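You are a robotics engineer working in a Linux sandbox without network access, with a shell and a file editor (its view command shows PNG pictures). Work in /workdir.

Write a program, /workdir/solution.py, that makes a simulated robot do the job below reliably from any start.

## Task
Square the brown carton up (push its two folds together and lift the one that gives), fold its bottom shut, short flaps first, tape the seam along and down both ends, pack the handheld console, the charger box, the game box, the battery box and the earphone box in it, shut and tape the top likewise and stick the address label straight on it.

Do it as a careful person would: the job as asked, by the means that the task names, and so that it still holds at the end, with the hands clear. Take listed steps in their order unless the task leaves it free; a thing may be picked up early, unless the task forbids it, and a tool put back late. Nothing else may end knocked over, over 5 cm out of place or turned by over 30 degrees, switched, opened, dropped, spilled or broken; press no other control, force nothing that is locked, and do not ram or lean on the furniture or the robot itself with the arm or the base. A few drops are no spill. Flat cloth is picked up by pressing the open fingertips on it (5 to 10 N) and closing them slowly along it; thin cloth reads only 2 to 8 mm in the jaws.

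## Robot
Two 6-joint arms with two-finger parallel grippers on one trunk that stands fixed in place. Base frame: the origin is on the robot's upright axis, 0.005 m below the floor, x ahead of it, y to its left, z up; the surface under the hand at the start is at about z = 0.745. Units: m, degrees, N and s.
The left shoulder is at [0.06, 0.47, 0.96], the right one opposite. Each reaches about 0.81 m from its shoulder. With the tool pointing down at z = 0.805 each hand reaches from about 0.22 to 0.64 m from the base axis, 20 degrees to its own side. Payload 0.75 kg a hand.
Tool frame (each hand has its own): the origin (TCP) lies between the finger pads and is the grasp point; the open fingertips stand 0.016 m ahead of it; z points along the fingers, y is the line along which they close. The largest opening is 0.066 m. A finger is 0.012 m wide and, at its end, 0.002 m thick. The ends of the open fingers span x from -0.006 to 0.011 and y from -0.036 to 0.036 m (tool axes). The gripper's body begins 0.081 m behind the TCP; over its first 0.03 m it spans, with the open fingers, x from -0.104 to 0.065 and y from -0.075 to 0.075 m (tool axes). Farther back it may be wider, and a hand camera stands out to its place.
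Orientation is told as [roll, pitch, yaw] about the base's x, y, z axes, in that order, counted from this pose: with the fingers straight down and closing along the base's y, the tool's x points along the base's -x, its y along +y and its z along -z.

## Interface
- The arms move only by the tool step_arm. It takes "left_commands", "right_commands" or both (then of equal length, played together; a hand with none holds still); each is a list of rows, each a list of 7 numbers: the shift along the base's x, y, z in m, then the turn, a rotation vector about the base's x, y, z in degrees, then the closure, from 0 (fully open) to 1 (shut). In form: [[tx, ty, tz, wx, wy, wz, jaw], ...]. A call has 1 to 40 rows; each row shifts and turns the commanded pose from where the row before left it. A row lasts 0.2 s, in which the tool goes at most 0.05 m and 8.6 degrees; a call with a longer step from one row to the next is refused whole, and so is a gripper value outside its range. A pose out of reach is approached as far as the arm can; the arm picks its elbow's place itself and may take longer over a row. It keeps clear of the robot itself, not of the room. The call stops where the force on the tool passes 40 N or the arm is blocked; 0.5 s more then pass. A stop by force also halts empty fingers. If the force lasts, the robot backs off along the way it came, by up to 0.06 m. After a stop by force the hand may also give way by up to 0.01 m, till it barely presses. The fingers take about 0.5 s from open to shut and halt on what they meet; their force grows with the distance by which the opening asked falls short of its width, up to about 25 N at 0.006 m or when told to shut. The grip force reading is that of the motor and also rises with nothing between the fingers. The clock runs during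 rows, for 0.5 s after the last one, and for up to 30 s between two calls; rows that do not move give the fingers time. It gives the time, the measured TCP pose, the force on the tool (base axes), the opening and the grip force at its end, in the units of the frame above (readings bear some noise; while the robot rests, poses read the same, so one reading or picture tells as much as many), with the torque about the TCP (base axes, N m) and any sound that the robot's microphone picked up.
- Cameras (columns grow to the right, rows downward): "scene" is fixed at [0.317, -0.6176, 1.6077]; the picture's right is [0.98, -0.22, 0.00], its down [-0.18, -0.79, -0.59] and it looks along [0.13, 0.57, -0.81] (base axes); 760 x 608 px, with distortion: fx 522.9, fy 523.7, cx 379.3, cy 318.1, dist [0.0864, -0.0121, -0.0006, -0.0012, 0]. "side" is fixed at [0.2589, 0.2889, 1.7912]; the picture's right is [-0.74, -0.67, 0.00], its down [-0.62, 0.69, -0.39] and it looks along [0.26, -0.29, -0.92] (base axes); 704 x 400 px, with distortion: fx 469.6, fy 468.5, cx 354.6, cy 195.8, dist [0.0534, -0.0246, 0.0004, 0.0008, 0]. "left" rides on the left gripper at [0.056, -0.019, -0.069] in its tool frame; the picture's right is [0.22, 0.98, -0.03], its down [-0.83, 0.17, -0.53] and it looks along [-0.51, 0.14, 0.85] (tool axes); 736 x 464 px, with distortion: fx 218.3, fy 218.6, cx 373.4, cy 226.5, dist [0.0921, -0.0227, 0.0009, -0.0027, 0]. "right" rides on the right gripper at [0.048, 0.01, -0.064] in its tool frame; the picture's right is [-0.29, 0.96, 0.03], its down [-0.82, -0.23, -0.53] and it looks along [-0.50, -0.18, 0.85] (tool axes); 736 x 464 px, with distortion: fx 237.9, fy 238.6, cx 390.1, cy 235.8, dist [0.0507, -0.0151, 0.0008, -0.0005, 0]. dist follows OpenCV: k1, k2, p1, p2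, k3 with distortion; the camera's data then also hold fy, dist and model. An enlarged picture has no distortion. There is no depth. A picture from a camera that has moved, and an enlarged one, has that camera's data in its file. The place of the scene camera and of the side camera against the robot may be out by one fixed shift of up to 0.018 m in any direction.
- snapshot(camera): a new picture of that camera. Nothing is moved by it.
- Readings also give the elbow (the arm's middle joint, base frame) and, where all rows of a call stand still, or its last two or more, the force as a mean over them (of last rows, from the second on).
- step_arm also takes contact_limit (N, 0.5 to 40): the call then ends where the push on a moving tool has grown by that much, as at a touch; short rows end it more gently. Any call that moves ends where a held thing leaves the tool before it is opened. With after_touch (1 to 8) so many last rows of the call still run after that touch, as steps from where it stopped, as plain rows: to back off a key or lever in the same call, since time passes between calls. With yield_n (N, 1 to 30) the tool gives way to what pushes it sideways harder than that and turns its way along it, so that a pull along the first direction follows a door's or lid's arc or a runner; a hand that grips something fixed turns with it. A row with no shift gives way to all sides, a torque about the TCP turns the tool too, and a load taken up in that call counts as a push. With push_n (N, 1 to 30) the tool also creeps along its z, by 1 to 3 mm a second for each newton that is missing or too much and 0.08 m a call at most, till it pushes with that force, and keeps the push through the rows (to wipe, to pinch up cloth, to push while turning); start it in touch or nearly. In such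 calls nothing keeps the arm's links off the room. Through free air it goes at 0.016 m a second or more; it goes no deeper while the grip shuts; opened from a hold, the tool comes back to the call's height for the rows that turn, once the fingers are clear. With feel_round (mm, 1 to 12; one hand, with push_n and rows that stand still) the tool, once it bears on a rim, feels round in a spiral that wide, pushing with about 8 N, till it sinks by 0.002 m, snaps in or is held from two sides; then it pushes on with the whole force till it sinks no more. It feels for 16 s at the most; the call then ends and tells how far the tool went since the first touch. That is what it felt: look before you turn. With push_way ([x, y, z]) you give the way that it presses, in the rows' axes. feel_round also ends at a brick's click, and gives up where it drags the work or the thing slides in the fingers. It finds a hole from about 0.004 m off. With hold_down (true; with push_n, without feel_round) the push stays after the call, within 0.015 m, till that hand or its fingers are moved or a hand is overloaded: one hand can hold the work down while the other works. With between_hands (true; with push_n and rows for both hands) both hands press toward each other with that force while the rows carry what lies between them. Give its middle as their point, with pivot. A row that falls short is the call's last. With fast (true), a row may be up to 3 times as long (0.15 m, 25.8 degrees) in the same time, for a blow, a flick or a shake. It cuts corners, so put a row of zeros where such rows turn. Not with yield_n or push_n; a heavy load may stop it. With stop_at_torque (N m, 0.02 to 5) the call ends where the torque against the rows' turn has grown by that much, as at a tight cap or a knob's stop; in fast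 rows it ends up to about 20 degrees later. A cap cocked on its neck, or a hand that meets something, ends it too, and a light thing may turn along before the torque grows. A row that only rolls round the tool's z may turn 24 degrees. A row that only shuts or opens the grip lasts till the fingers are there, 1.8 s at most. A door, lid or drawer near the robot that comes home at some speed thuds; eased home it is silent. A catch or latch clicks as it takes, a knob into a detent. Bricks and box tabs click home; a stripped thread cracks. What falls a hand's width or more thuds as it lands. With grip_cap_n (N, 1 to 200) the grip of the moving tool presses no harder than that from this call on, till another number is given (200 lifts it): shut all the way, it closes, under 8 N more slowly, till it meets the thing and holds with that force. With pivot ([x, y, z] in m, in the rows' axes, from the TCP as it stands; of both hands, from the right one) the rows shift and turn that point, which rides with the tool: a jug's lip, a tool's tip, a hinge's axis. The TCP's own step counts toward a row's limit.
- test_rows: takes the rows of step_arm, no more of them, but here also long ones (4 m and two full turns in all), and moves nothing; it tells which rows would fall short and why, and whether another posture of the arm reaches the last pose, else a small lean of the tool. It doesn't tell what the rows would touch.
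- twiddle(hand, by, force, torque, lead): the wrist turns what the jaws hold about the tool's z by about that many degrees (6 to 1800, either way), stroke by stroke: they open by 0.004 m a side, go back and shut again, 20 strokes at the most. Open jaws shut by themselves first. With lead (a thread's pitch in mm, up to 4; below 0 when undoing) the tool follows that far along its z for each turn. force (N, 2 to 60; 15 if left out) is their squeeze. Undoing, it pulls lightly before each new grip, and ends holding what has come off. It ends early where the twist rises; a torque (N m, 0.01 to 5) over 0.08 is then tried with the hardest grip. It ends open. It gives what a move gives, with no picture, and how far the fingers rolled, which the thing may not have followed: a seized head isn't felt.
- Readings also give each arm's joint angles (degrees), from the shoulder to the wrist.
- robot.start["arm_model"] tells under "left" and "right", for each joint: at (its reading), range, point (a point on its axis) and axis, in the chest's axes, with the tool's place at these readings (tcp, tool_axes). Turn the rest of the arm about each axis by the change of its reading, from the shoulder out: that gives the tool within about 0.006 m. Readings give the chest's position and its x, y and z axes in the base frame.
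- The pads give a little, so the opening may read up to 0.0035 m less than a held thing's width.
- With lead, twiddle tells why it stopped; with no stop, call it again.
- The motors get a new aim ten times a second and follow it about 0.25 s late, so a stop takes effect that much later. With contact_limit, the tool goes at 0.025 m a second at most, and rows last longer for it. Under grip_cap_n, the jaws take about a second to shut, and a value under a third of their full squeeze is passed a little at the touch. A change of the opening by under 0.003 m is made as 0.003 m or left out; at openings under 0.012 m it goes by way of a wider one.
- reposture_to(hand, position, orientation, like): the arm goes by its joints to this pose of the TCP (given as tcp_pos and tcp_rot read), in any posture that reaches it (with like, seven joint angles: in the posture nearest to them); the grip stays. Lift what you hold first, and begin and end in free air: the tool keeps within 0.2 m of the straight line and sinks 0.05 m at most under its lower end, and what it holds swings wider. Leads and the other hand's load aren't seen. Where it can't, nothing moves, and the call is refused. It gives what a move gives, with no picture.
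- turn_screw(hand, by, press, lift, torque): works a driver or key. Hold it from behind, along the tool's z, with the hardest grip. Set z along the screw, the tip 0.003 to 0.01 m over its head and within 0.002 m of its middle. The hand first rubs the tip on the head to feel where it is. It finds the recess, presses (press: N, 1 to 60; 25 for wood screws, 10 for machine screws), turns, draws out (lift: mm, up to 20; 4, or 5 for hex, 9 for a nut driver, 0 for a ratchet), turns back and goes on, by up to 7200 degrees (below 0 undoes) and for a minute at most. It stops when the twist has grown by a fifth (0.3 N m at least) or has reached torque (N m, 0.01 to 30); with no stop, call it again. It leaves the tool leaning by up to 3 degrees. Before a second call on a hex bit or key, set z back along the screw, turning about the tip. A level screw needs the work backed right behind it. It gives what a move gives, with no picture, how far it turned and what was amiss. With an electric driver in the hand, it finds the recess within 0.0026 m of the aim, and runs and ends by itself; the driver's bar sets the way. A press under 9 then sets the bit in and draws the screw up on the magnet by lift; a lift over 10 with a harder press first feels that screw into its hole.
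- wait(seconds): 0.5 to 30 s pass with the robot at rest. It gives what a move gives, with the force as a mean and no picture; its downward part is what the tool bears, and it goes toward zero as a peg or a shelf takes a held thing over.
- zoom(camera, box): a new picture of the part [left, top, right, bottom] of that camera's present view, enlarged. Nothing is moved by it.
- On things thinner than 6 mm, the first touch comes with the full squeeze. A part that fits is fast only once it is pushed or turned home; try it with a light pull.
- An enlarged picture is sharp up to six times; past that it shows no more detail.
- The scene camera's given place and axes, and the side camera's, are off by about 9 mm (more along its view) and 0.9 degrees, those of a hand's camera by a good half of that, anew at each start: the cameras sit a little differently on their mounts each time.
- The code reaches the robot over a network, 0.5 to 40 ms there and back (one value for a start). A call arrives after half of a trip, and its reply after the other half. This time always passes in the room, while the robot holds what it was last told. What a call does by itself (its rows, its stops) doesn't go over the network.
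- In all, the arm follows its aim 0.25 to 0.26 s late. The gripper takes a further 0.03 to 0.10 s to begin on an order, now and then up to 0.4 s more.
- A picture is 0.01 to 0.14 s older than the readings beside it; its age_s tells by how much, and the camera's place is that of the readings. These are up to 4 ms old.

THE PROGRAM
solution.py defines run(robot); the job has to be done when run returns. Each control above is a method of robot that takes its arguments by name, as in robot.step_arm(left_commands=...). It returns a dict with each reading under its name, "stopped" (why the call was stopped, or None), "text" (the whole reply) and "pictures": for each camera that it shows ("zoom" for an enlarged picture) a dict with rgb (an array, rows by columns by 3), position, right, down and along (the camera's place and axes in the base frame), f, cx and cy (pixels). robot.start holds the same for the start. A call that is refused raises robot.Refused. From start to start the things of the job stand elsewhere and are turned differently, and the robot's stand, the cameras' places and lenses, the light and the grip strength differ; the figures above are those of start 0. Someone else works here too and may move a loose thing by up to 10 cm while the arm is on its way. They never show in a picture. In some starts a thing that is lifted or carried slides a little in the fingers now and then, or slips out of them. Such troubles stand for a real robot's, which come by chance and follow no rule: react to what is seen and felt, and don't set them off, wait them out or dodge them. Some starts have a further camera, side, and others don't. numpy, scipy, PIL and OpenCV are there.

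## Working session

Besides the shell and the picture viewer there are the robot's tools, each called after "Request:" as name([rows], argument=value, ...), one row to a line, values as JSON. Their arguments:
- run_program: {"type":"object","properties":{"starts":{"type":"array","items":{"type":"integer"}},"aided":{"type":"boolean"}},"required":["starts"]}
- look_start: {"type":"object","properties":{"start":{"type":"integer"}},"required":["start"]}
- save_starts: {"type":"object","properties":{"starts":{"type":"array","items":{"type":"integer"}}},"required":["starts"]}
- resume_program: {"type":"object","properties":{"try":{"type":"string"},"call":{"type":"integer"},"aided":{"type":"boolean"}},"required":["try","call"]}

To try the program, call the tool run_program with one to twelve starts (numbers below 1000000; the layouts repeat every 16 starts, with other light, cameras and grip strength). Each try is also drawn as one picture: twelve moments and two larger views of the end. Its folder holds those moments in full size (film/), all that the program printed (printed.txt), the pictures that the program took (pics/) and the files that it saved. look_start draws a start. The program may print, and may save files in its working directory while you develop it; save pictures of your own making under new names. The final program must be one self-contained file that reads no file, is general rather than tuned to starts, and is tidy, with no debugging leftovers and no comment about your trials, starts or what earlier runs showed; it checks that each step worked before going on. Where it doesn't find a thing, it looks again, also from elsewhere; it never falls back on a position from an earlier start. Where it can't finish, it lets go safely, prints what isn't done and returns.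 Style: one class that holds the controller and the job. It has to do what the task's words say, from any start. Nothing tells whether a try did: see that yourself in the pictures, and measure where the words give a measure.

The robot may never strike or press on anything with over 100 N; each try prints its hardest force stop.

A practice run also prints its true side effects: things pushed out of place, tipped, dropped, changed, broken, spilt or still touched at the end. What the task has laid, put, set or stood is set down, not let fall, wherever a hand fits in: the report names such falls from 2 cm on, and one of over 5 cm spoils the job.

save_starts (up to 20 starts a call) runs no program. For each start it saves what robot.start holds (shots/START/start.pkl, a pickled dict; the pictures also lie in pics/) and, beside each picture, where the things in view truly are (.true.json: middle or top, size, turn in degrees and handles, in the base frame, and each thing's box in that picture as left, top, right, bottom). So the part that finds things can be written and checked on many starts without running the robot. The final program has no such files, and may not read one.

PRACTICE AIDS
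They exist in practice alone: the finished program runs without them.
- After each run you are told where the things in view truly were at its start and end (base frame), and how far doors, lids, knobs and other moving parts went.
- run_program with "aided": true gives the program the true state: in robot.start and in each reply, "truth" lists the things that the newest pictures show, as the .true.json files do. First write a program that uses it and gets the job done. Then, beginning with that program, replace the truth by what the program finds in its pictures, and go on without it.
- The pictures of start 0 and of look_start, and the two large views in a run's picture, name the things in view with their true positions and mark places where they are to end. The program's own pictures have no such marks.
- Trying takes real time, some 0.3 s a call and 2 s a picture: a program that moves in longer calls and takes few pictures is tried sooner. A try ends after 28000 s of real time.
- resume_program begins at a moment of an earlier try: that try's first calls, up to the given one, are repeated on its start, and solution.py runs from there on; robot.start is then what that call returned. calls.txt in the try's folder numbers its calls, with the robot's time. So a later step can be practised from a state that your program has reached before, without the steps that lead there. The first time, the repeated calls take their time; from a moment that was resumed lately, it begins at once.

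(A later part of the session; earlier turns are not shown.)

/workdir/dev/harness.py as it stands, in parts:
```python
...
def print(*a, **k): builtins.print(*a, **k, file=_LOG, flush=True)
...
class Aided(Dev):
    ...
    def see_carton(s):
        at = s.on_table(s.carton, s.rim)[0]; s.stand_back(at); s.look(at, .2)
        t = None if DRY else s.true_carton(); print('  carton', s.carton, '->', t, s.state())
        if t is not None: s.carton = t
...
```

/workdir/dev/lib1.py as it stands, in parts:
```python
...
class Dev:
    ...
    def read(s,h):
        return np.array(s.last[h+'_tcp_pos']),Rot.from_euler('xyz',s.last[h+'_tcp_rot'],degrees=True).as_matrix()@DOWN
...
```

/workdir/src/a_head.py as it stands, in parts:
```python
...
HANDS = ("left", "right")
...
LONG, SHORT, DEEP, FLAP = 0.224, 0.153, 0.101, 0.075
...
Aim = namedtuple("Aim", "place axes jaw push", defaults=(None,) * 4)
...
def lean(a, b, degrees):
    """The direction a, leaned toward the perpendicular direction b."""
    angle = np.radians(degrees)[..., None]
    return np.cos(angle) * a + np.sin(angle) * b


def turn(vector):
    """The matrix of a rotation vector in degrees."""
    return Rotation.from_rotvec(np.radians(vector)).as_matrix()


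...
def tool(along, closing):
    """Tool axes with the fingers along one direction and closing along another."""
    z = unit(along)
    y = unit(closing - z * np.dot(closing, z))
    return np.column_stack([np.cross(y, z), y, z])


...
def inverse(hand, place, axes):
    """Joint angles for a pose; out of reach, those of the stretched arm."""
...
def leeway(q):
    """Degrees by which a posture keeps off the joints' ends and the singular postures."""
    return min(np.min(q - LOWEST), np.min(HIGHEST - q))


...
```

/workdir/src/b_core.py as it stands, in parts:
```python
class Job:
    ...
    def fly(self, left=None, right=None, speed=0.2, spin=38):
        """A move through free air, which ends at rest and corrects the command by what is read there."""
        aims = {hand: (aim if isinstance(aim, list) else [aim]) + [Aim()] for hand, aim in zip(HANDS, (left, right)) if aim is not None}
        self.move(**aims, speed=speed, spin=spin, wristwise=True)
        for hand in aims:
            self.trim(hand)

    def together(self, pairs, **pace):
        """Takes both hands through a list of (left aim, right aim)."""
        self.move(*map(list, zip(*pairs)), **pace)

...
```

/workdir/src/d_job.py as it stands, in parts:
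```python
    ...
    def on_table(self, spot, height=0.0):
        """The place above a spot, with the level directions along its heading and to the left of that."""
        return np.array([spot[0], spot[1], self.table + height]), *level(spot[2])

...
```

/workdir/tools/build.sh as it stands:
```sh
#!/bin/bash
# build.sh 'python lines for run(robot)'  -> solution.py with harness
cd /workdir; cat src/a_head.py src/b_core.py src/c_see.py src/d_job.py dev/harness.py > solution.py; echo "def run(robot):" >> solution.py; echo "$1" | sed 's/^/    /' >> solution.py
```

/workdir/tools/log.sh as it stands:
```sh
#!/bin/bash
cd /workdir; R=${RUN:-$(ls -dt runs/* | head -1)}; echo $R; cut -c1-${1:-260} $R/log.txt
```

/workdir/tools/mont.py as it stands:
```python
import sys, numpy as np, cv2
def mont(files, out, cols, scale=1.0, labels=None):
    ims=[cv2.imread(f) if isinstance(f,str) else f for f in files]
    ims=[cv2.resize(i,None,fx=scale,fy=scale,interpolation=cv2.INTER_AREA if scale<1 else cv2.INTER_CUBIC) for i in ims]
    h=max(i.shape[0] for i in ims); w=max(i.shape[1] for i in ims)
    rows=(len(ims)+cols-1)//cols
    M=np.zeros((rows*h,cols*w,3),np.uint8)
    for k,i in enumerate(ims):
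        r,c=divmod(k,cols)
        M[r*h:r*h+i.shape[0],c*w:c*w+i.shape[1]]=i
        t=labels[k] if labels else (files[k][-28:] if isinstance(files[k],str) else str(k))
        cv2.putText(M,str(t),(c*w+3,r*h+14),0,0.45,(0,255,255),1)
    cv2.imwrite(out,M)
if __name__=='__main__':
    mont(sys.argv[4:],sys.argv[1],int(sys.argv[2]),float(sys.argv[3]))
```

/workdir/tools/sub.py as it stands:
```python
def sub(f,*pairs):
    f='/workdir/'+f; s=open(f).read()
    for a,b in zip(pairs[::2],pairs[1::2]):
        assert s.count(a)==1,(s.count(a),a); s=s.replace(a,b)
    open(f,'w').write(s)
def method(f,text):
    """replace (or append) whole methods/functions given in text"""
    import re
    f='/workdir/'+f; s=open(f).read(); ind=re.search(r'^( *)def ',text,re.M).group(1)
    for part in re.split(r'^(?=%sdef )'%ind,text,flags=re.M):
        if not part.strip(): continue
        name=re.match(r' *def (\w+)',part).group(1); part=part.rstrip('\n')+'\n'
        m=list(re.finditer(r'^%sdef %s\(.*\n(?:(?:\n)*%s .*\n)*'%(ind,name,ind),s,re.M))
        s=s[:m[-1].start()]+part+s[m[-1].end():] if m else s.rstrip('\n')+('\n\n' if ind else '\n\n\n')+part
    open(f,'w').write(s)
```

```bash
cd /workdir && tools/log.sh 190
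```

```text
runs/061_start9
== tape1 call 129 t 220 cpu 0
   130 r [323, -258, 1009] err [-1, -1, 1] F [0, 1, -1] w 66 q3 99 backB=50 frontB=45 leftB=86 leftW=89 rightB=87 rightW=89 C[379, -79, 867] -35/90
  gun [ 0.45  -0.258 -1.   ] True
   134 r [377, -274, 821] err [-1, 2, -3] F [0, -1, -2] w 36 q3 128 frontB=45 frontT=2 leftB=86 rightW=89 C[379, -79, 867] -35/90
   135 r [415, -275, 765] err [1, -1, 2] F [-1, 0, -2] w 28 q3 128 backB=50 frontT=2 leftB=86 rightW=89 C[379, -79, 867] -35/90
   136 r [416, -275, 766] err [2, -1, 3] F [-2, 0, 5] w 22 q3 128 backB=50 frontT=2 leftB=86 rightW=89 C[379, -79, 867] -35/90
   137 r [417, -274, 963] err [3, 1, 0] F [1, 0, -1] w 22 q3 115 roller [307, -138, 58] slip [0, 0, 0] box [424, -17, -36, 0, 87, 87, 50, 46]
   138 r [624, -147, 1098] err [1, -1, 2] F [1, 1, 2] w 22 q3 60 roller [166, 4, 23] slip [0, 1, 0] box [424, -17, -36, 0, 87, 87, 50, 46]
   139 l [461, 24, 1046] err [1, -2, -1] F [1, -1, 0] w 66 q3 68 roller [165, 3, 23] slip [0, 0, 0] box [424, -17, -36, 0, 87, 87, 50, 46]
  held ([-2, 3, -2], [-0.0, 0.1, -0.1])
   144 l [383, 11, 1003] err [0, -1, 2] F [0, -1, -1] w 66 q3 81 r [661, -179, 970] err [1, -5, 4] F [2, 0, 1] w 22 q3 55 roller [148, -3, -47] slip [0, 0, 0] box [424, -17, -36, 0, 87, 87, 
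   145 l [382, 13, 925] err [-1, 1, 4] F [4, -5, 12] w 65 q3 91 roller [148, -6, -47] slip [0, 0, 0] box [426, -14, -35, 0, 90, 90, 90, 90]
   146 l [382, 13, 925] err [-1, 1, 4] F [-4, 3, 12] w 65 q3 91 r [647, -161, 964] err [0, 5, 0] F [6, -2, 0] w 22 q3 59 roller [126, -3, -55] slip [0, 0, 4] box [426, -14, -35, 0, 90, 90, 9
  heard 147 ['rip']
   147 r [646, -161, 1020] err [-1, 5, -1] F [8, -3, 0] w 22 q3 54 roller [125, -1, 0] slip [0, 0, 4] box [426, -14, -35, 0, 90, 90, 90, 90]
  heard 148 ['rip']
   148 l [382, 13, 925] err [-1, 1, 4] F [-1, 1, 12] w 65 q3 91 r [509, -64, 1116] err [1, 2, -1] F [3, 1, -1] w 22 q3 83 roller [91, 0, 23] slip [0, 0, 1] box [426, -14, -35, 0, 90, 90, 90,
  heard 149 ['rip']
   149 r [502, -60, 1109] err [-1, 2, 2] F [-2, -1, 7] w 22 q3 86 roller [91, 0, 16] slip [0, 0, 1] box [426, -14, -35, 0, 90, 90, 90, 90]
  heard 150 ['rip']
   150 r [516, -69, 1108] err [-3, 5, 1] F [0, 2, 9] w 22 q3 84 roller [101, -3, 16] slip [0, -1, 0] box [426, -14, -35, 0, 90, 90, 90, 90]
  heard 151 ['rip']
   151 r [504, -59, 1108] err [0, 3, 1] F [3, 3, 13] w 22 q3 86 roller [88, -1, 15] slip [0, -1, 0] box [426, -14, -35, 0, 90, 90, 90, 90]
  heard 152 ['rip']
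   152 r [469, -38, 1109] err [0, 0, 2] F [0, -2, 8] w 22 q3 88 roller [50, -4, 16] slip [0, -1, 0] box [426, -14, -35, 0, 90, 90, 90, 90]
   153 l [382, 13, 952] err [-2, 1, 1] F [1, 0, 0] w 66 q3 88 roller [50, -4, 16] slip [0, -1, 0] box [426, -14, -35, 0, 90, 90, 90, 90]
   154 l [419, 57, 953] err [0, 2, 2] F [3, -2, 1] w 66 q3 56 roller [50, -4, 16] slip [0, -1, 0] box [426, -14, -35, 0, 90, 90, 90, 90]
   155 l [422, 54, 921] err [3, 0, 0] F [8, -5, 17] w 66 q3 60 roller [51, -2, 16] slip [0, -1, 0] box [425, -14, -35, 0, 90, 90, 90, 90]
  heard 156 ['rip', 'rip', 'rip', 'rip']
   156 r [324, 67, 1104] err [3, -1, 1] F [1, 2, 10] w 22 q3 85 roller [-87, -1, 15] slip [0, -1, 1] box [425, -14, -35, 0, 90, 90, 90, 90]
== near call 157 t 276 cpu 1
  heard 158 ['rip']
   158 r [227, 138, 1041] err [0, 3, -2] F [0, 0, 1] w 22 q3 73 roller [-135, 1, -11] slip [0, -1, 0] box [425, -14, -35, 0, 90, 90, 90, 90]
  heard 159 ['rip']
   159 l [422, 54, 921] err [2, 0, 0] F [9, -6, 14] w 65 q3 60 r [232, 135, 1038] err [2, 2, 1] F [-5, 2, 1] w 24 q3 74 roller [-129, -1, -14] slip [0, -2, -9] box [425, -14, -35, 0, 90, 90,
  heard 160 ['rip']
   160 r [232, 134, 995] err [2, 1, 3] F [-6, 3, 2] w 24 q3 77 roller [-128, -2, -58] slip [0, -2, -9] box [425, -14, -35, 0, 90, 90, 90, 90]
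  heard 161 ['snap']
   161 r [272, 107, 1028] err [3, 2, 3] F [-1, 2, 0] w 24 q3 86 roller [-141, -2, -58] slip [0, -3, -9] box [425, -14, -35, 0, 90, 90, 90, 90]
   162 l [421, 54, 921] err [2, 0, 0] F [-4, 3, 10] w 66 q3 60 r [250, 121, 1026] err [0, 3, 0] F [-1, 0, 1] w 24 q3 83 roller [-181, -4, -63] slip [1, -3, -9] box [424, -14, -35, 0, 90, 90,
   163 r [274, 105, 1137] err [0, 3, -1] F [0, 3, 1] w 24 q3 72 roller [-186, -2, 43] slip [0, -3, -8] box [424, -14, -35, 0, 90, 90, 90, 90]
   164 l [421, 55, 980] err [2, 1, -1] F [1, -1, 0] w 66 q3 51 roller [-184, -3, 43] slip [0, -3, -7] box [424, -12, -35, 0, 90, 90, 90, 90]
   165 r [415, -272, 791] err [2, 2, -2] F [-1, -1, 1] w 22 q3 127 roller [309, -145, -136] slip [-2, 9, 0] box [424, -12, -35, 0, 90, 90, 90, 90]
   166 r [415, -272, 766] err [1, 3, 1] F [-3, -1, 4] w 22 q3 128 roller [309, -146, -138] slip [0, 0, -1] box [424, -12, -35, 0, 90, 90, 90, 90]
   167 r [416, -272, 765] err [2, 2, 2] F [-11, -5, 11] w 22 q3 128 backB=90 backW=90 frontB=90 leftB=90 rightB=90 C[379, -75, 867] -35/90
   168 r [413, -273, 760] err [-1, 1, -3] F [-3, -2, -1] w 28 q3 128 backB=90 backW=90 frontB=90 leftB=90 rightB=90 C[379, -75, 867] -35/90
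   169 r [377, -272, 922] err [-1, 4, -2] F [1, 1, -1] w 33 q3 121 backB=90 backW=90 frontB=90 leftB=90 leftW=89 rightB=90 C[379, -75, 867] -35/90
   170 l [326, 205, 1064] err [2, 0, -2] F [0, -1, 0] w 66 q3 95 r [343, -156, 1061] err [-1, 1, -1] F [0, 1, -1] w 66 q3 85 backB=90 backW=90 frontB=90 leftB=90 leftW=89 rightB=90 rightW=89
  carton [  0.424  -0.017 -35.605  -0.     90.     90.     90.     90.   ] -> [  0.424  -0.012 -35.272  -0.332  90.     90.     90.3    90.3  ] backB=90 backW=90 frontB=90 leftB=90 leftW=89 
== end call 174 t 310 cpu 1
```

```bash
cd /workdir && python3 tools/mont.py tmp/m.png 2 0.9 $(ls runs/061_start9/pics/*.png | tail -4)
```

```text
(no output)
```

View /workdir/tmp/m.png

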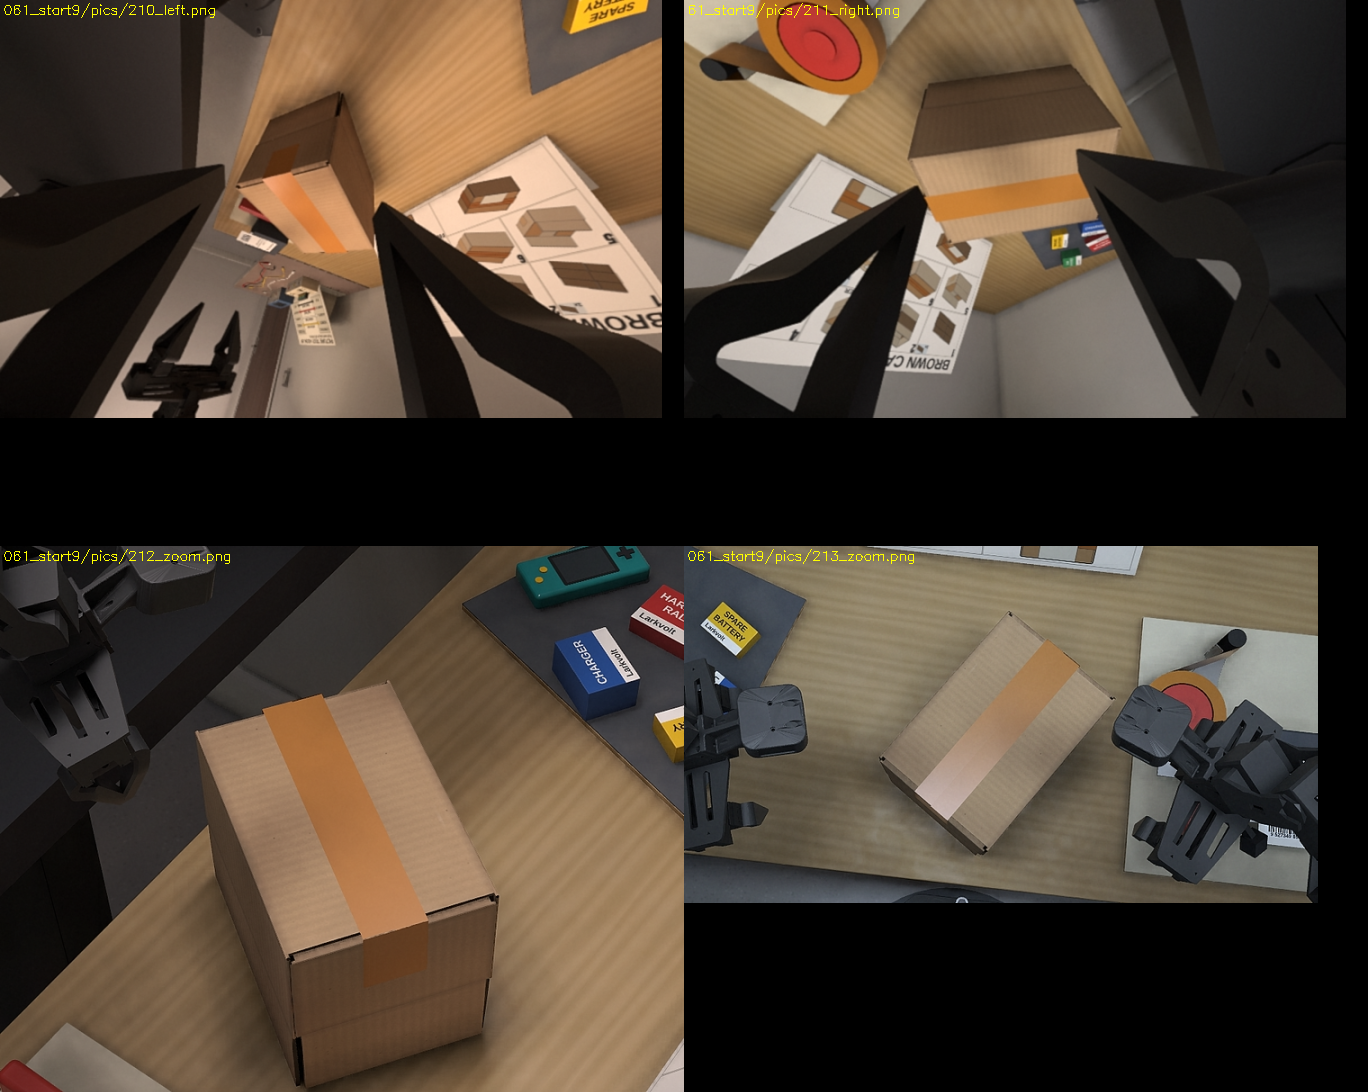

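```bash
cd /workdir
tools/build.sh "s=Aided(robot,'061_start9/end'); drive(s,chain(s),'slide2','splay',('slide2','flip','splay'))"
```

```text
(no output)
```

Request:
resume_program(try="061_start9", call=174, aided=true)

```text
start 9: the program ran to its end; ended at 361 s after 20 calls; force stops 1, the hardest at 42 N; side effects: none; picture: runs/062_start9/film.png
truly, at the start (base frame, m): brown carton middle [0.445, 0.083, 0.742], turned -89.0 degrees; handheld console middle [0.365, 0.463, 0.758], turned -125.0 degrees; brown carton inside top [0.4, 0.082, 0.819], turned -89.0 degrees; charger box middle [0.446, 0.345, 0.766], turned 147.0 degrees; game box middle [0.476, 0.452, 0.758], turned -5.0 degrees; battery box middle [0.55, 0.344, 0.759], turned -125.0 degrees; earphone box middle [0.582, 0.459, 0.762], turned -120.0 degrees; address label middle [0.39, -0.376, 0.823], turned -91.0 degrees; brown carton back bottom flap middle [0.359, -0.069, 0.751], turned to 0.0 degrees (shut 90.0, open 0.0); brown carton right bottom flap middle [0.363, -0.104, 0.744], turned to -0.0 degrees (shut 90.0, open 0.0); brown carton back wall middle [0.448, -0.067, 0.751], turned to 178.0 degrees (shut 90.0, open 0.0); brown carton front bottom flap middle [0.356, 0.081, 0.742], turned to 0.0 degrees (shut 90.0, open 0.0); brown carton right wall middle [0.448, -0.102, 0.744], turned to 2.0 degrees (shut 90.0, open 0.0); brown carton left bottom flap middle [0.359, 0.116, 0.748], turned to 0.0 degrees (shut 90.0, open 0.0); brown carton left wall middle [0.444, 0.118, 0.748], turned to 2.0 degrees (shut 90.0, open 0.0); brown carton back top flap middle [0.536, -0.065, 0.751], turned to 0.0 degrees (shut 90.0, open 0.0)
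truly, at the end (base frame, m): brown carton middle [0.445, 0.054, 0.917], turned -92.0 degrees; handheld console middle [0.365, 0.463, 0.758], turned -125.0 degrees; brown carton inside top [0.533, 0.051, 0.925], turned -92.0 degrees; charger box middle [0.446, 0.345, 0.766], turned 147.0 degrees; game box middle [0.476, 0.452, 0.758], turned -5.0 degrees; battery box middle [0.55, 0.344, 0.759], turned -125.0 degrees; earphone box middle [0.582, 0.459, 0.762], turned -120.0 degrees; address label middle [0.39, -0.376, 0.823], turned -91.0 degrees; brown carton back bottom flap middle [0.571, 0.049, 0.914], turned to 90.3 degrees (shut 90.0, open 0.0); brown carton front top flap middle [0.407, 0.055, 0.837], turned to -1.2 degrees (shut 90.0, open 0.0); brown carton back wall middle [0.584, 0.048, 0.853], turned to 90.4 degrees (shut 90.0, open 0.0); brown carton left bottom flap middle [0.536, 0.124, 0.927], turned to 90.0 degrees (shut 90.0, open 0.0); brown carton right bottom flap middle [0.532, -0.023, 0.927], turned to 90.0 degrees (shut 90.0, open 0.0); brown carton front bottom flap middle [0.501, 0.052, 0.947], turned to 90.2 degrees (shut 90.0, open 0.0); brown carton left wall middle [0.518, 0.163, 0.885], turned to 89.6 degrees (shut 90.0, open 0.0); brown carton right wall middle [0.511, -0.061, 0.885], turned to 89.6 degrees (shut 90.0, open 0.0)
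truly, parts that move: brown carton back bottom flap turns from 90 (shut) to 0 (open) degrees: 0 at the start, 0 to 90.3 on the way, 90.3 at the end; brown carton right bottom flap turns from 90 (shut) to 0 (open) degrees: -0 at the start, -0 to 90 on the way, 90 at the end; brown carton back wall turns from 90 (shut) to 0 (open) degrees: 178 at the start, 90.1 to 178 on the way, 90.4 at the end; brown carton front bottom flap turns from 90 (shut) to 0 (open) degrees: 0 at the start, 0 to 90.3 on the way, 90.2 at the end; brown carton right wall turns from 90 (shut) to 0 (open) degrees: 2 at the start, 2 to 89.9 on the way, 89.6 at the end; brown carton left bottom flap turns from 90 (shut) to 0 (open) degrees: 0 at the start, 0 to 90.1 on the way, 90 at the end; brown carton left wall turns from 90 (shut) to 0 (open) degrees: 2 at the start, 2 to 89.9 on the way, 89.6 at the end; brown carton back top flap turns from 90 (shut) to 0 (open) degrees: 0 at the start, 0 to 5.4 on the way, 5.4 at the end
```

```bash
cd /workdir && tools/log.sh 230
```

```text
runs/062_start9
== slide2 call 174 t 310 cpu 0
   175 l [312, 65, 876] err [-2, 0, 1] F [1, -2, -1] w 0 q3 92 r [532, -90, 874] err [-1, 0, -1] F [0, 0, 0] w 0 q3 65 backB=90 frontB=90 leftB=90 leftW=89 rightB=90 rightW=89 C[379, -75, 867] -35/90
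   176 l [424, 189, 873] err [-1, -2, -2] F [1, 0, 0] w 0 q3 114 r [425, -79, 876] err [0, 2, 1] F [0, 0, -2] w 0 q3 98 backB=90 frontB=90 leftB=90 leftW=89 rightB=90 rightW=89 C[349, 56, 867] -90/90
   177 l [427, 195, 932] err [2, -1, -3] F [0, 0, 0] w 0 q3 110 r [427, -85, 935] err [2, 1, 0] F [0, 0, -1] w 0 q3 94 backB=90 frontB=90 leftB=90 leftW=89 rightB=90 rightW=89 C[349, 56, 867] -90/90
   178 l [329, 214, 1057] err [0, 0, -1] F [1, 0, 0] w 66 q3 93 r [339, -145, 1071] err [0, 1, 0] F [1, 0, 0] w 66 q3 88 backB=90 backW=90 frontB=90 leftB=90 leftW=89 rightB=90 rightW=89 C[349, 56, 867] -90/90
  carton [  0.425   0.055 -90.     -0.332  90.     90.     90.3    90.3  ] -> [  0.426   0.055 -90.     -0.573  90.     90.     90.3    90.2  ] backB=90 backW=90 frontB=90 leftB=90 leftW=89 rightB=90 rightW=89 C[349, 56, 867] -90/
== flip call 182 t 327 cpu 1
   183 l [427, 191, 853] err [1, 1, -2] F [1, 0, -1] w 66 q3 114 r [427, -83, 858] err [1, -3, 3] F [0, 1, -1] w 66 q3 105 backB=90 frontB=90 leftB=90 leftW=89 rightB=90 rightW=89 C[349, 56, 867] -90/90
   184 l [429, 173, 892] err [3, 3, -3] F [-1, 17, -1] w 66 q3 113 r [430, -63, 890] err [4, -3, -5] F [1, -17, -2] w 66 q3 102 backB=90 frontB=90 leftB=90 leftW=89 rightB=90 rightW=89 C[350, 56, 867] -90/90
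   185 l [426, 171, 880] err [1, 1, 0] F [1, 11, -1] w 66 q3 114 r [427, -59, 878] err [2, 1, -2] F [0, -11, -1] w 66 q3 103 backB=90 frontB=90 leftB=90 leftW=89 rightB=90 rightW=89 C[388, 57, 867] -90/90
   186 l [426, 188, 804] err [1, -2, 0] F [1, 1, -1] w 66 q3 113 r [425, -78, 803] err [0, 2, -1] F [0, 0, -1] w 66 q3 104 leftB=90 leftT=1 leftW=89 rightB=90 rightT=1 rightW=89 C[395, 56, 867] -90/90
   187 l [427, 208, 952] err [2, -2, -2] F [1, 0, -1] w 66 q3 113 r [423, -100, 954] err [-2, 0, 0] F [0, 1, 0] w 66 q3 105 backB=90 frontB=90 leftB=90 leftT=1 leftW=89 rightB=90 rightT=1 rightW=89 C[395, 56, 867] -90/90
   188 l [325, 225, 1047] err [0, 1, -1] F [0, 0, -1] w 66 q3 90 r [336, -151, 1057] err [1, 2, -3] F [0, 1, 0] w 66 q3 84 backB=90 frontB=90 leftB=90 leftT=1 leftW=89 rightB=90 rightT=1 rightW=89 C[395, 56, 867] -90/90
  carton [  0.425   0.055 -90.      0.      0.      0.      0.      0.   ] -> [  0.471   0.056 -90.      0.      1.4     1.4     0.      0.   ] backB=90 frontB=90 leftB=90 leftT=1 leftW=89 rightB=90 rightT=1 rightW=89 C[395, 56, 8
== splay call 192 t 353 cpu 1
   193 l [519, 56, 953] err [-1, 0, 1] F [1, 0, 0] w 0 q3 68 r [421, 56, 953] err [-2, 0, 1] F [2, 3, 0] w 0 q3 59 backB=90 backT=4 backW=90 frontB=90 leftB=90 leftW=89 rightB=90 rightW=89 C[395, 56, 867] -90/90
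  !! 194 stopped in row 14 (left hand): the force on the tool passed its limit at 42 N (the readings are from after the stop); the commanded pose is now the measured one ['stopped in row 14 (left hand): the force on the tool passe
   194 l [619, 51, 909] err [23, -5, 96] F [-35, 18, -2] w 0 q3 48 r [342, 56, 826] err [-5, 0, 13] F [11, 14, -7] w 0 q3 86 backB=90 backT=5 backW=90 frontB=90 frontT=-1 leftB=90 leftW=89 rightB=90 C[446, 54, 918] -92/115
  File "solution.py", line 711, in splay_long_flaps
  File "solution.py", line 353, in together
  File "solution.py", line 342, in move
  File "solution.py", line 748, in play
  File "solution.py", line 307, in play
RuntimeError: the arms were stopped: stopped in row 14 (left hand): the force on the tool passed its limit at 42 N (the readings are from after the stop); the commanded pose is now the measured one

   194 l [619, 51, 909] err [0, 0, 0] F [-15, 8, -4] w 0 q3 41 r [342, 56, 826] err [0, 0, 0] F [4, 6, -7] w 0 q3 86 backB=90 backT=5 backW=90 frontB=90 frontT=-1 leftB=90 leftW=89 rightB=90 C[446, 54, 918] -92/115
```

```bash
cd /workdir
cat > tmp/k.py <<'E'
exec(open('/workdir/src/a_head.py').read().split('class Job')[0])
e=-Y
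for tilt in (27,40,50,60,70):
  for x,z in ((.42,.88),(.45,.82),(.42,.82)):
    o=[]
    for roll in range(-60,91,15):
        m=[]
        for h,way in zip(HANDS,(e,-e)):
            q=inverse(h,np.array([x,.055,z])-.116*way,turn(roll*e)@tool(lean(-Z,way,tilt),-e)); m.append(min(leeway(q)+10,q[2]-30))
        o.append(int(min(m)))
    print(tilt,x,z,o)
E
python3 tmp/k.py
```

```text
27 0.42 0.88 [-18, 9, 26, 40, 48, 31, 10, 7, 4, 3, 6]
27 0.45 0.82 [-18, -18, 16, 30, 38, 25, 7, 7, 10, 6, 4]
27 0.42 0.82 [-18, 11, 25, 35, 42, 22, 5, 14, 10, 6, 3]
40 0.42 0.88 [18, 27, 36, 43, 43, 27, 11, 7, 12, 4, 2]
40 0.45 0.82 [-3, 15, 25, 33, 40, 25, 14, 13, 7, 8, 3]
40 0.42 0.82 [11, 21, 30, 37, 38, 22, 13, 5, 10, 4, 2]
50 0.42 0.88 [25, 31, 38, 44, 43, 31, 23, 27, 14, 6, 3]
50 0.45 0.82 [11, 19, 27, 34, 39, 32, 28, 33, 17, 10, 4]
50 0.42 0.82 [17, 25, 31, 37, 40, 30, 28, 27, 12, 6, 3]
60 0.42 0.88 [29, 34, 39, 44, 47, 40, 37, 40, 33, 25, 9]
60 0.45 0.82 [16, 22, 28, 32, 36, 39, 39, 39, 34, 23, 7]
60 0.42 0.82 [21, 26, 31, 36, 39, 42, 42, 41, 29, 20, 4]
70 0.42 0.88 [32, 35, 39, 42, 44, 46, 46, 46, 44, 32, 15]
70 0.45 0.82 [20, 23, 27, 30, 32, 34, 34, 34, 32, 29, 13]
70 0.42 0.82 [23, 27, 30, 33, 35, 36, 37, 36, 34, 25, 8]
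```

```bash
cd /workdir && python3 - <<'E'
exec(open('tools/sub.py').read())
method('src/d_job.py','''
    def turn_over(self):
        """Lifts the carton between both hands and rolls it onto its side, and from there onto its bottom."""
        def rolled(roll, height, apart=0.0, force=0):
            middle, e, _ = self.on_table(self.carton, height)
            return [Aim(middle - (LONG / 2 + 0.003 + apart) * way, turn(roll * e) @ tool(lean(-Z, way, 56), -e), 1, force * way) for way in (e, -e)]

        self.fly(*rolled(48, 0.2, 0.04))
        for before, after in ((0.105, 0.078), (0.078, 0.074)):
            self.fly(*rolled(48, before, 0.02))
            self.together([rolled(48, before), rolled(48, before, 0, 12), rolled(48, before + 0.02, 0, 12)], speed=0.05)
            self.together([rolled(roll, 0.15, 0, 12) for roll in range(33, -43, -15)], spin=25)
            self.together([rolled(-42, after, 0, 12), rolled(-42, after), rolled(-42, after, 0.02)], speed=0.05)
        self.together([rolled(-42, 0.2, 0.04)])
        self.carton[3:], self.rim = 0, 0.104
        self.see_carton()
''')
E
tools/build.sh "s=Aided(robot,'062_start9/flip'); drive(s,chain(s),'flip','flip',('slide2','flip','splay'))"
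```

```text
(no output)
```

Request:
resume_program(try="062_start9", call=182, aided=true)

```text
start 9: the program ran to its end; ended at 362 s after 15 calls; force stops 0; side effects: none; picture: runs/063_start9/film.png
truly, at the start (base frame, m): brown carton middle [0.445, 0.083, 0.742], turned -89.0 degrees; handheld console middle [0.365, 0.463, 0.758], turned -125.0 degrees; brown carton inside top [0.4, 0.082, 0.819], turned -89.0 degrees; charger box middle [0.446, 0.345, 0.766], turned 147.0 degrees; game box middle [0.476, 0.452, 0.758], turned -5.0 degrees; battery box middle [0.55, 0.344, 0.759], turned -125.0 degrees; earphone box middle [0.582, 0.459, 0.762], turned -120.0 degrees; address label middle [0.39, -0.376, 0.823], turned -91.0 degrees; brown carton back bottom flap middle [0.359, -0.069, 0.751], turned to 0.0 degrees (shut 90.0, open 0.0); brown carton right bottom flap middle [0.363, -0.104, 0.744], turned to -0.0 degrees (shut 90.0, open 0.0); brown carton back wall middle [0.448, -0.067, 0.751], turned to 178.0 degrees (shut 90.0, open 0.0); brown carton front bottom flap middle [0.356, 0.081, 0.742], turned to 0.0 degrees (shut 90.0, open 0.0); brown carton right wall middle [0.448, -0.102, 0.744], turned to 2.0 degrees (shut 90.0, open 0.0); brown carton left bottom flap middle [0.359, 0.116, 0.748], turned to 0.0 degrees (shut 90.0, open 0.0); brown carton left wall middle [0.444, 0.118, 0.748], turned to 2.0 degrees (shut 90.0, open 0.0); brown carton back top flap middle [0.536, -0.065, 0.751], turned to 0.0 degrees (shut 90.0, open 0.0)
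truly, at the end (base frame, m): brown carton middle [0.508, 0.056, 0.792], turned -90.0 degrees; handheld console middle [0.365, 0.463, 0.758], turned -125.0 degrees; brown carton inside top [0.432, 0.056, 0.748], turned -90.0 degrees; charger box middle [0.446, 0.345, 0.766], turned 147.0 degrees; game box middle [0.476, 0.452, 0.758], turned -5.0 degrees; battery box middle [0.55, 0.344, 0.759], turned -125.0 degrees; earphone box middle [0.582, 0.459, 0.762], turned -120.0 degrees; address label middle [0.39, -0.376, 0.823], turned -91.0 degrees; brown carton left top flap middle [0.431, 0.168, 0.877], turned to 0.0 degrees (shut 90.0, open 0.0); brown carton right top flap middle [0.432, -0.056, 0.877], turned to 0.1 degrees (shut 90.0, open 0.0); brown carton back top flap middle [0.355, 0.055, 0.881], turned to 1.0 degrees (shut 90.0, open 0.0); brown carton left wall middle [0.431, 0.168, 0.792], turned to 89.6 degrees (shut 90.0, open 0.0); brown carton front top flap middle [0.508, 0.056, 0.881], turned to 0.7 degrees (shut 90.0, open 0.0); brown carton right wall middle [0.432, -0.056, 0.792], turned to 89.6 degrees (shut 90.0, open 0.0); brown carton back wall middle [0.355, 0.055, 0.792], turned to 90.4 degrees (shut 90.0, open 0.0); red tape gun middle [0.452, -0.256, 0.777], turned -2.0 degrees
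truly, parts that move: brown carton back bottom flap turns from 90 (shut) to 0 (open) degrees: 0 at the start, 0 to 90.3 on the way, 90.2 at the end; brown carton right bottom flap turns from 90 (shut) to 0 (open) degrees: -0 at the start, -0 to 90 on the way, 89.9 at the end; brown carton back wall turns from 90 (shut) to 0 (open) degrees: 178 at the start, 90.4 to 178 on the way, 90.4 at the end; brown carton front bottom flap turns from 90 (shut) to 0 (open) degrees: 0 at the start, 0 to 90.3 on the way, 90.2 at the end; brown carton right wall turns from 90 (shut) to 0 (open) degrees: 2 at the start, 2 to 89.6 on the way, 89.6 at the end; brown carton left bottom flap turns from 90 (shut) to 0 (open) degrees: 0 at the start, 0 to 90 on the way, 89.9 at the end; brown carton left wall turns from 90 (shut) to 0 (open) degrees: 2 at the start, 2 to 89.6 on the way, 89.6 at the end; brown carton back top flap turns from 90 (shut) to 0 (open) degrees: 0 at the start, 0 to 1 on the way, 1 at the end
```

```bash
cd /workdir && tools/log.sh 230
```

```text
runs/063_start9
== flip call 182 t 327 cpu 0
   183 l [427, 211, 939] err [1, 1, -1] F [1, -2, -1] w 0 q3 133 r [425, -100, 941] err [-1, 0, 1] F [0, 0, -1] w 0 q3 123 backB=90 frontB=90 leftB=90 leftW=89 rightB=90 rightW=89 C[349, 56, 867] -90/90
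   184 l [426, 191, 845] err [0, 1, 0] F [0, 0, -1] w 0 q3 133 r [429, -82, 846] err [3, -2, 1] F [0, 0, -2] w 0 q3 121 backB=90 frontB=90 leftB=90 leftW=89 rightB=90 rightW=89 C[349, 56, 867] -90/90
   185 l [427, 169, 864] err [1, -1, -1] F [0, 13, -1] w 0 q3 131 r [429, -60, 862] err [3, 0, -3] F [0, -15, -3] w 0 q3 118 backB=90 frontB=90 leftB=90 leftW=89 rightB=90 rightW=89 C[350, 54, 885] -89/90
   186 l [426, 170, 888] err [0, 0, -2] F [0, 14, -1] w 0 q3 91 r [424, -60, 889] err [-2, 0, -1] F [2, -13, -1] w 0 q3 79 backB=90 frontB=90 leftB=90 leftW=89 rightB=90 rightW=89 C[452, 54, 968] -91/179
   187 l [426, 187, 817] err [0, -3, -1] F [0, 0, 0] w 0 q3 92 r [426, -79, 819] err [0, 1, 1] F [0, 0, -1] w 0 q3 81 backB=90 frontB=90 leftB=90 leftW=89 rightB=90 rightW=89 C[453, 55, 896] -91/180
   188 l [428, 188, 817] err [1, -2, -1] F [0, -1, -1] w 0 q3 132 r [425, -79, 817] err [-1, 1, -1] F [-1, -1, -1] w 0 q3 120 backW=90 frontB=90 leftB=90 leftW=89 rightB=90 rightW=89 C[453, 55, 896] -91/180
   189 l [427, 170, 837] err [1, 0, -1] F [1, 12, -3] w 0 q3 131 r [428, -59, 836] err [1, 1, -2] F [1, -12, -3] w 0 q3 118 backW=90 frontB=90 leftB=90 leftW=89 rightB=90 rightW=89 C[454, 55, 913] -90/179
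   190 l [424, 170, 889] err [-2, 0, -1] F [1, 13, -1] w 0 q3 91 r [427, -59, 890] err [1, 1, 0] F [1, -11, -1] w 0 q3 79 backW=90 frontB=90 leftB=90 leftW=89 rightB=90 rightW=89 C[506, 56, 860] -91/88
   191 l [425, 189, 814] err [-1, -1, 0] F [0, 0, -1] w 0 q3 92 r [424, -79, 816] err [-2, 1, 2] F [-1, 1, -1] w 0 q3 81 backB=90 backW=90 frontB=90 leftB=89 leftW=89 rightB=89 rightW=89 C[508, 56, 792] -90/90
   192 l [426, 209, 940] err [0, -1, 0] F [-1, -1, -1] w 0 q3 93 r [425, -99, 938] err [-1, 1, -2] F [1, 1, -1] w 0 q3 83 backT=1 leftB=89 leftW=89 rightB=89 rightW=89 C[508, 56, 792] -90/90
   193 l [322, 224, 1049] err [-2, -1, 0] F [-1, -1, 0] w 66 q3 90 r [337, -153, 1059] err [2, 1, -1] F [0, 0, -2] w 66 q3 84 backT=1 backW=90 leftB=89 leftW=89 rightW=89 C[508, 56, 792] -90/90
  carton [  0.426   0.055 -90.      0.      0.      0.      0.      0.   ] -> [  0.431   0.056 -90.      0.573   0.      0.1     0.7     1.   ] backT=1 backW=90 leftB=89 leftW=89 rightW=89 C[508, 56, 792] -90/90
== end call 197 t 362 cpu 1
```

```bash
cd /workdir
tools/build.sh "s=Aided(robot,'063_start9/end'); s.chunk=5; drive(s,chain(s),'splay','splay',('slide2','flip','splay'))"
```

```text
(no output)
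```

Request:
resume_program(try="063_start9", call=197, aided=true)

```text
start 9: the program ran to its end; ended at 388 s after 20 calls; force stops 0; side effects: none; picture: runs/064_start9/film.png
truly, at the start (base frame, m): brown carton middle [0.445, 0.083, 0.742], turned -89.0 degrees; handheld console middle [0.365, 0.463, 0.758], turned -125.0 degrees; brown carton inside top [0.4, 0.082, 0.819], turned -89.0 degrees; charger box middle [0.446, 0.345, 0.766], turned 147.0 degrees; game box middle [0.476, 0.452, 0.758], turned -5.0 degrees; battery box middle [0.55, 0.344, 0.759], turned -125.0 degrees; earphone box middle [0.582, 0.459, 0.762], turned -120.0 degrees; address label middle [0.39, -0.376, 0.823], turned -91.0 degrees; brown carton back bottom flap middle [0.359, -0.069, 0.751], turned to 0.0 degrees (shut 90.0, open 0.0); brown carton right bottom flap middle [0.363, -0.104, 0.744], turned to -0.0 degrees (shut 90.0, open 0.0); brown carton back wall middle [0.448, -0.067, 0.751], turned to 178.0 degrees (shut 90.0, open 0.0); brown carton front bottom flap middle [0.356, 0.081, 0.742], turned to 0.0 degrees (shut 90.0, open 0.0); brown carton right wall middle [0.448, -0.102, 0.744], turned to 2.0 degrees (shut 90.0, open 0.0); brown carton left bottom flap middle [0.359, 0.116, 0.748], turned to 0.0 degrees (shut 90.0, open 0.0); brown carton left wall middle [0.444, 0.118, 0.748], turned to 2.0 degrees (shut 90.0, open 0.0); brown carton back top flap middle [0.536, -0.065, 0.751], turned to 0.0 degrees (shut 90.0, open 0.0)
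truly, at the end (base frame, m): brown carton middle [0.514, 0.051, 0.792], turned -93.0 degrees; handheld console middle [0.365, 0.463, 0.758], turned -125.0 degrees; brown carton inside top [0.437, 0.055, 0.748], turned -93.0 degrees; charger box middle [0.446, 0.345, 0.766], turned 147.0 degrees; game box middle [0.476, 0.452, 0.758], turned -5.0 degrees; battery box middle [0.55, 0.344, 0.759], turned -125.0 degrees; earphone box middle [0.582, 0.459, 0.762], turned -120.0 degrees; address label middle [0.39, -0.376, 0.823], turned -91.0 degrees; brown carton left top flap middle [0.443, 0.166, 0.877], turned to 0.0 degrees (shut 90.0, open 0.0); brown carton right top flap middle [0.431, -0.057, 0.877], turned to 0.1 degrees (shut 90.0, open 0.0); brown carton back top flap middle [0.325, 0.06, 0.857], turned to -69.1 degrees (shut 90.0, open 0.0); brown carton left wall middle [0.443, 0.166, 0.792], turned to 89.6 degrees (shut 90.0, open 0.0); brown carton right wall middle [0.431, -0.057, 0.792], turned to 89.6 degrees (shut 90.0, open 0.0); brown carton back wall middle [0.36, 0.058, 0.792], turned to 90.4 degrees (shut 90.0, open 0.0); red tape gun middle [0.452, -0.256, 0.777], turned -2.0 degrees; brown carton front top flap middle [0.549, 0.049, 0.858], turned to -67.7 degrees (shut 90.0, open 0.0)
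truly, parts that move: brown carton back bottom flap turns from 90 (shut) to 0 (open) degrees: 0 at the start, 0 to 90.3 on the way, 90.2 at the end; brown carton right bottom flap turns from 90 (shut) to 0 (open) degrees: -0 at the start, -0 to 90 on the way, 89.9 at the end; brown carton back wall turns from 90 (shut) to 0 (open) degrees: 178 at the start, 90.4 to 178 on the way, 90.4 at the end; brown carton front bottom flap turns from 90 (shut) to 0 (open) degrees: 0 at the start, 0 to 90.2 on the way, 90.2 at the end; brown carton right wall turns from 90 (shut) to 0 (open) degrees: 2 at the start, 2 to 89.6 on the way, 89.6 at the end; brown carton left bottom flap turns from 90 (shut) to 0 (open) degrees: 0 at the start, 0 to 90 on the way, 89.9 at the end; brown carton left wall turns from 90 (shut) to 0 (open) degrees: 2 at the start, 2 to 89.6 on the way, 89.6 at the end; brown carton back top flap turns from 90 (shut) to 0 (open) degrees: 0 at the start, -121 to 1 on the way, -69.1 at the end
```

```bash
cd /workdir && tools/log.sh 230;  python3 tools/mont.py tmp/m.png 2 0.7 $(ls $(ls -dt runs/*|head -1)/pics/*.png | tail -4)
```

```text
runs/064_start9
== splay call 197 t 362 cpu 0
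   198 l [361, 185, 1026] err [0, 0, 0] F [1, -2, 0] w 0 q3 88 r [347, -104, 1035] err [0, -1, 1] F [1, 1, 1] w 0 q3 82 backT=1 backW=90 leftB=89 leftW=89 rightW=89 C[508, 56, 792] -90/90
   199 l [398, 145, 1003] err [-1, 1, 1] F [0, 0, 0] w 0 q3 87 r [359, -55, 1010] err [0, -1, 1] F [0, 1, -1] w 0 q3 79 backT=1 backW=90 leftB=89 leftW=89 rightW=89 C[508, 56, 792] -90/90
   200 l [436, 105, 980] err [1, 2, 0] F [1, 0, 0] w 0 q3 84 r [370, -5, 985] err [0, -1, 2] F [0, 1, 0] w 0 q3 76 backT=1 backW=90 leftB=89 leftW=89 rightW=89 C[508, 56, 792] -90/90
   201 l [473, 64, 959] err [1, 0, 2] F [3, -2, 0] w 0 q3 80 r [382, 45, 958] err [1, -1, 1] F [2, 1, 0] w 0 q3 71 backB=90 backT=1 backW=90 leftW=89 rightW=89 C[508, 56, 792] -90/90
   202 l [479, 56, 953] err [0, 1, 1] F [1, -1, 0] w 0 q3 80 r [384, 56, 955] err [1, 0, 3] F [3, 3, 1] w 0 q3 70 backT=1 backW=90 frontB=90 leftW=89 rightW=89 C[508, 56, 792] -90/90
   203 l [498, 56, 905] err [0, 0, 2] F [1, -1, -1] w 0 q3 79 r [368, 54, 903] err [3, -2, 0] F [0, -1, -2] w 0 q3 78 backB=90 backT=-1 backW=90 frontT=-1 leftW=89 rightW=89 C[511, 56, 792] -91/90
   204 l [554, 45, 882] err [-6, -11, 11] F [-1, -4, 4] w 0 q3 61 r [312, 55, 881] err [10, -1, 10] F [3, -1, 4] w 0 q3 92 backB=90 backT=-53 backW=90 frontB=90 frontT=-57 rightW=89 C[514, 48, 792] -94/90
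   205 l [561, 51, 827] err [5, -5, 15] F [2, -1, 3] w 0 q3 65 r [305, 60, 820] err [-2, 4, 7] F [-1, 2, 3] w 0 q3 92 backB=90 backT=-119 backW=90 frontB=90 frontT=-117 leftW=89 rightB=89 C[514, 51, 792] -93/90
   207 l [555, 54, 879] err [1, -2, 1] F [-1, 0, -1] w 0 q3 63 r [306, 57, 876] err [-3, 1, -2] F [1, 1, -1] w 0 q3 90 backB=90 backT=-69 backW=90 frontB=90 frontT=-67 leftW=89 C[514, 51, 792] -93/90
   208 l [549, 54, 959] err [0, -1, 0] F [1, 0, -1] w 0 q3 57 r [313, 55, 958] err [-1, -1, -1] F [1, 1, 0] w 0 q3 83 backT=-69 backW=90 frontB=90 frontT=-67 leftW=89 rightW=89 C[514, 51, 792] -93/90
   209 l [497, 95, 979] err [1, -1, -1] F [-1, 0, -1] w 66 q3 67 r [318, 5, 982] err [-2, -1, -1] F [1, 0, -2] w 66 q3 85 backT=-69 backW=90 frontT=-67 leftB=89 leftW=89 rightW=89 C[514, 51, 792] -93/90
   210 l [443, 135, 1003] err [1, -1, 1] F [1, 0, -1] w 66 q3 75 r [324, -45, 1005] err [-1, -1, -2] F [1, 1, -1] w 66 q3 86 backT=-69 backW=90 frontT=-67 leftB=89 leftW=89 rightW=89 C[514, 51, 792] -93/90
   211 l [391, 176, 1023] err [2, -1, 0] F [0, -1, 0] w 66 q3 82 r [329, -93, 1030] err [-1, 1, -1] F [3, 4, 1] w 66 q3 86 backT=-69 backW=90 frontT=-67 leftB=89 leftW=89 rightW=89 C[514, 51, 792] -93/90
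   212 l [336, 217, 1045] err [0, 0, 0] F [1, 0, -1] w 66 q3 89 r [335, -144, 1054] err [-1, 0, -1] F [1, 1, 1] w 66 q3 85 backT=-69 backW=90 frontT=-67 leftW=89 rightW=89 C[514, 51, 792] -93/90
   213 l [325, 225, 1048] err [0, 1, 0] F [1, -1, -1] w 66 q3 90 r [336, -154, 1061] err [0, 0, 0] F [1, 1, 0] w 66 q3 84 backT=-69 backW=90 frontT=-67 leftW=89 rightW=89 C[514, 51, 792] -93/90
  carton [  0.431   0.056 -90.      0.573   0.      0.1   -70.    -70.   ] -> [  0.437   0.055 -92.862   0.572   0.      0.1   -67.7   -69.1  ] backT=-69 backW=90 frontT=-67 leftW=89 rightW=89 C[514, 51, 792] -93/90
== end call 217 t 388 cpu 1
```

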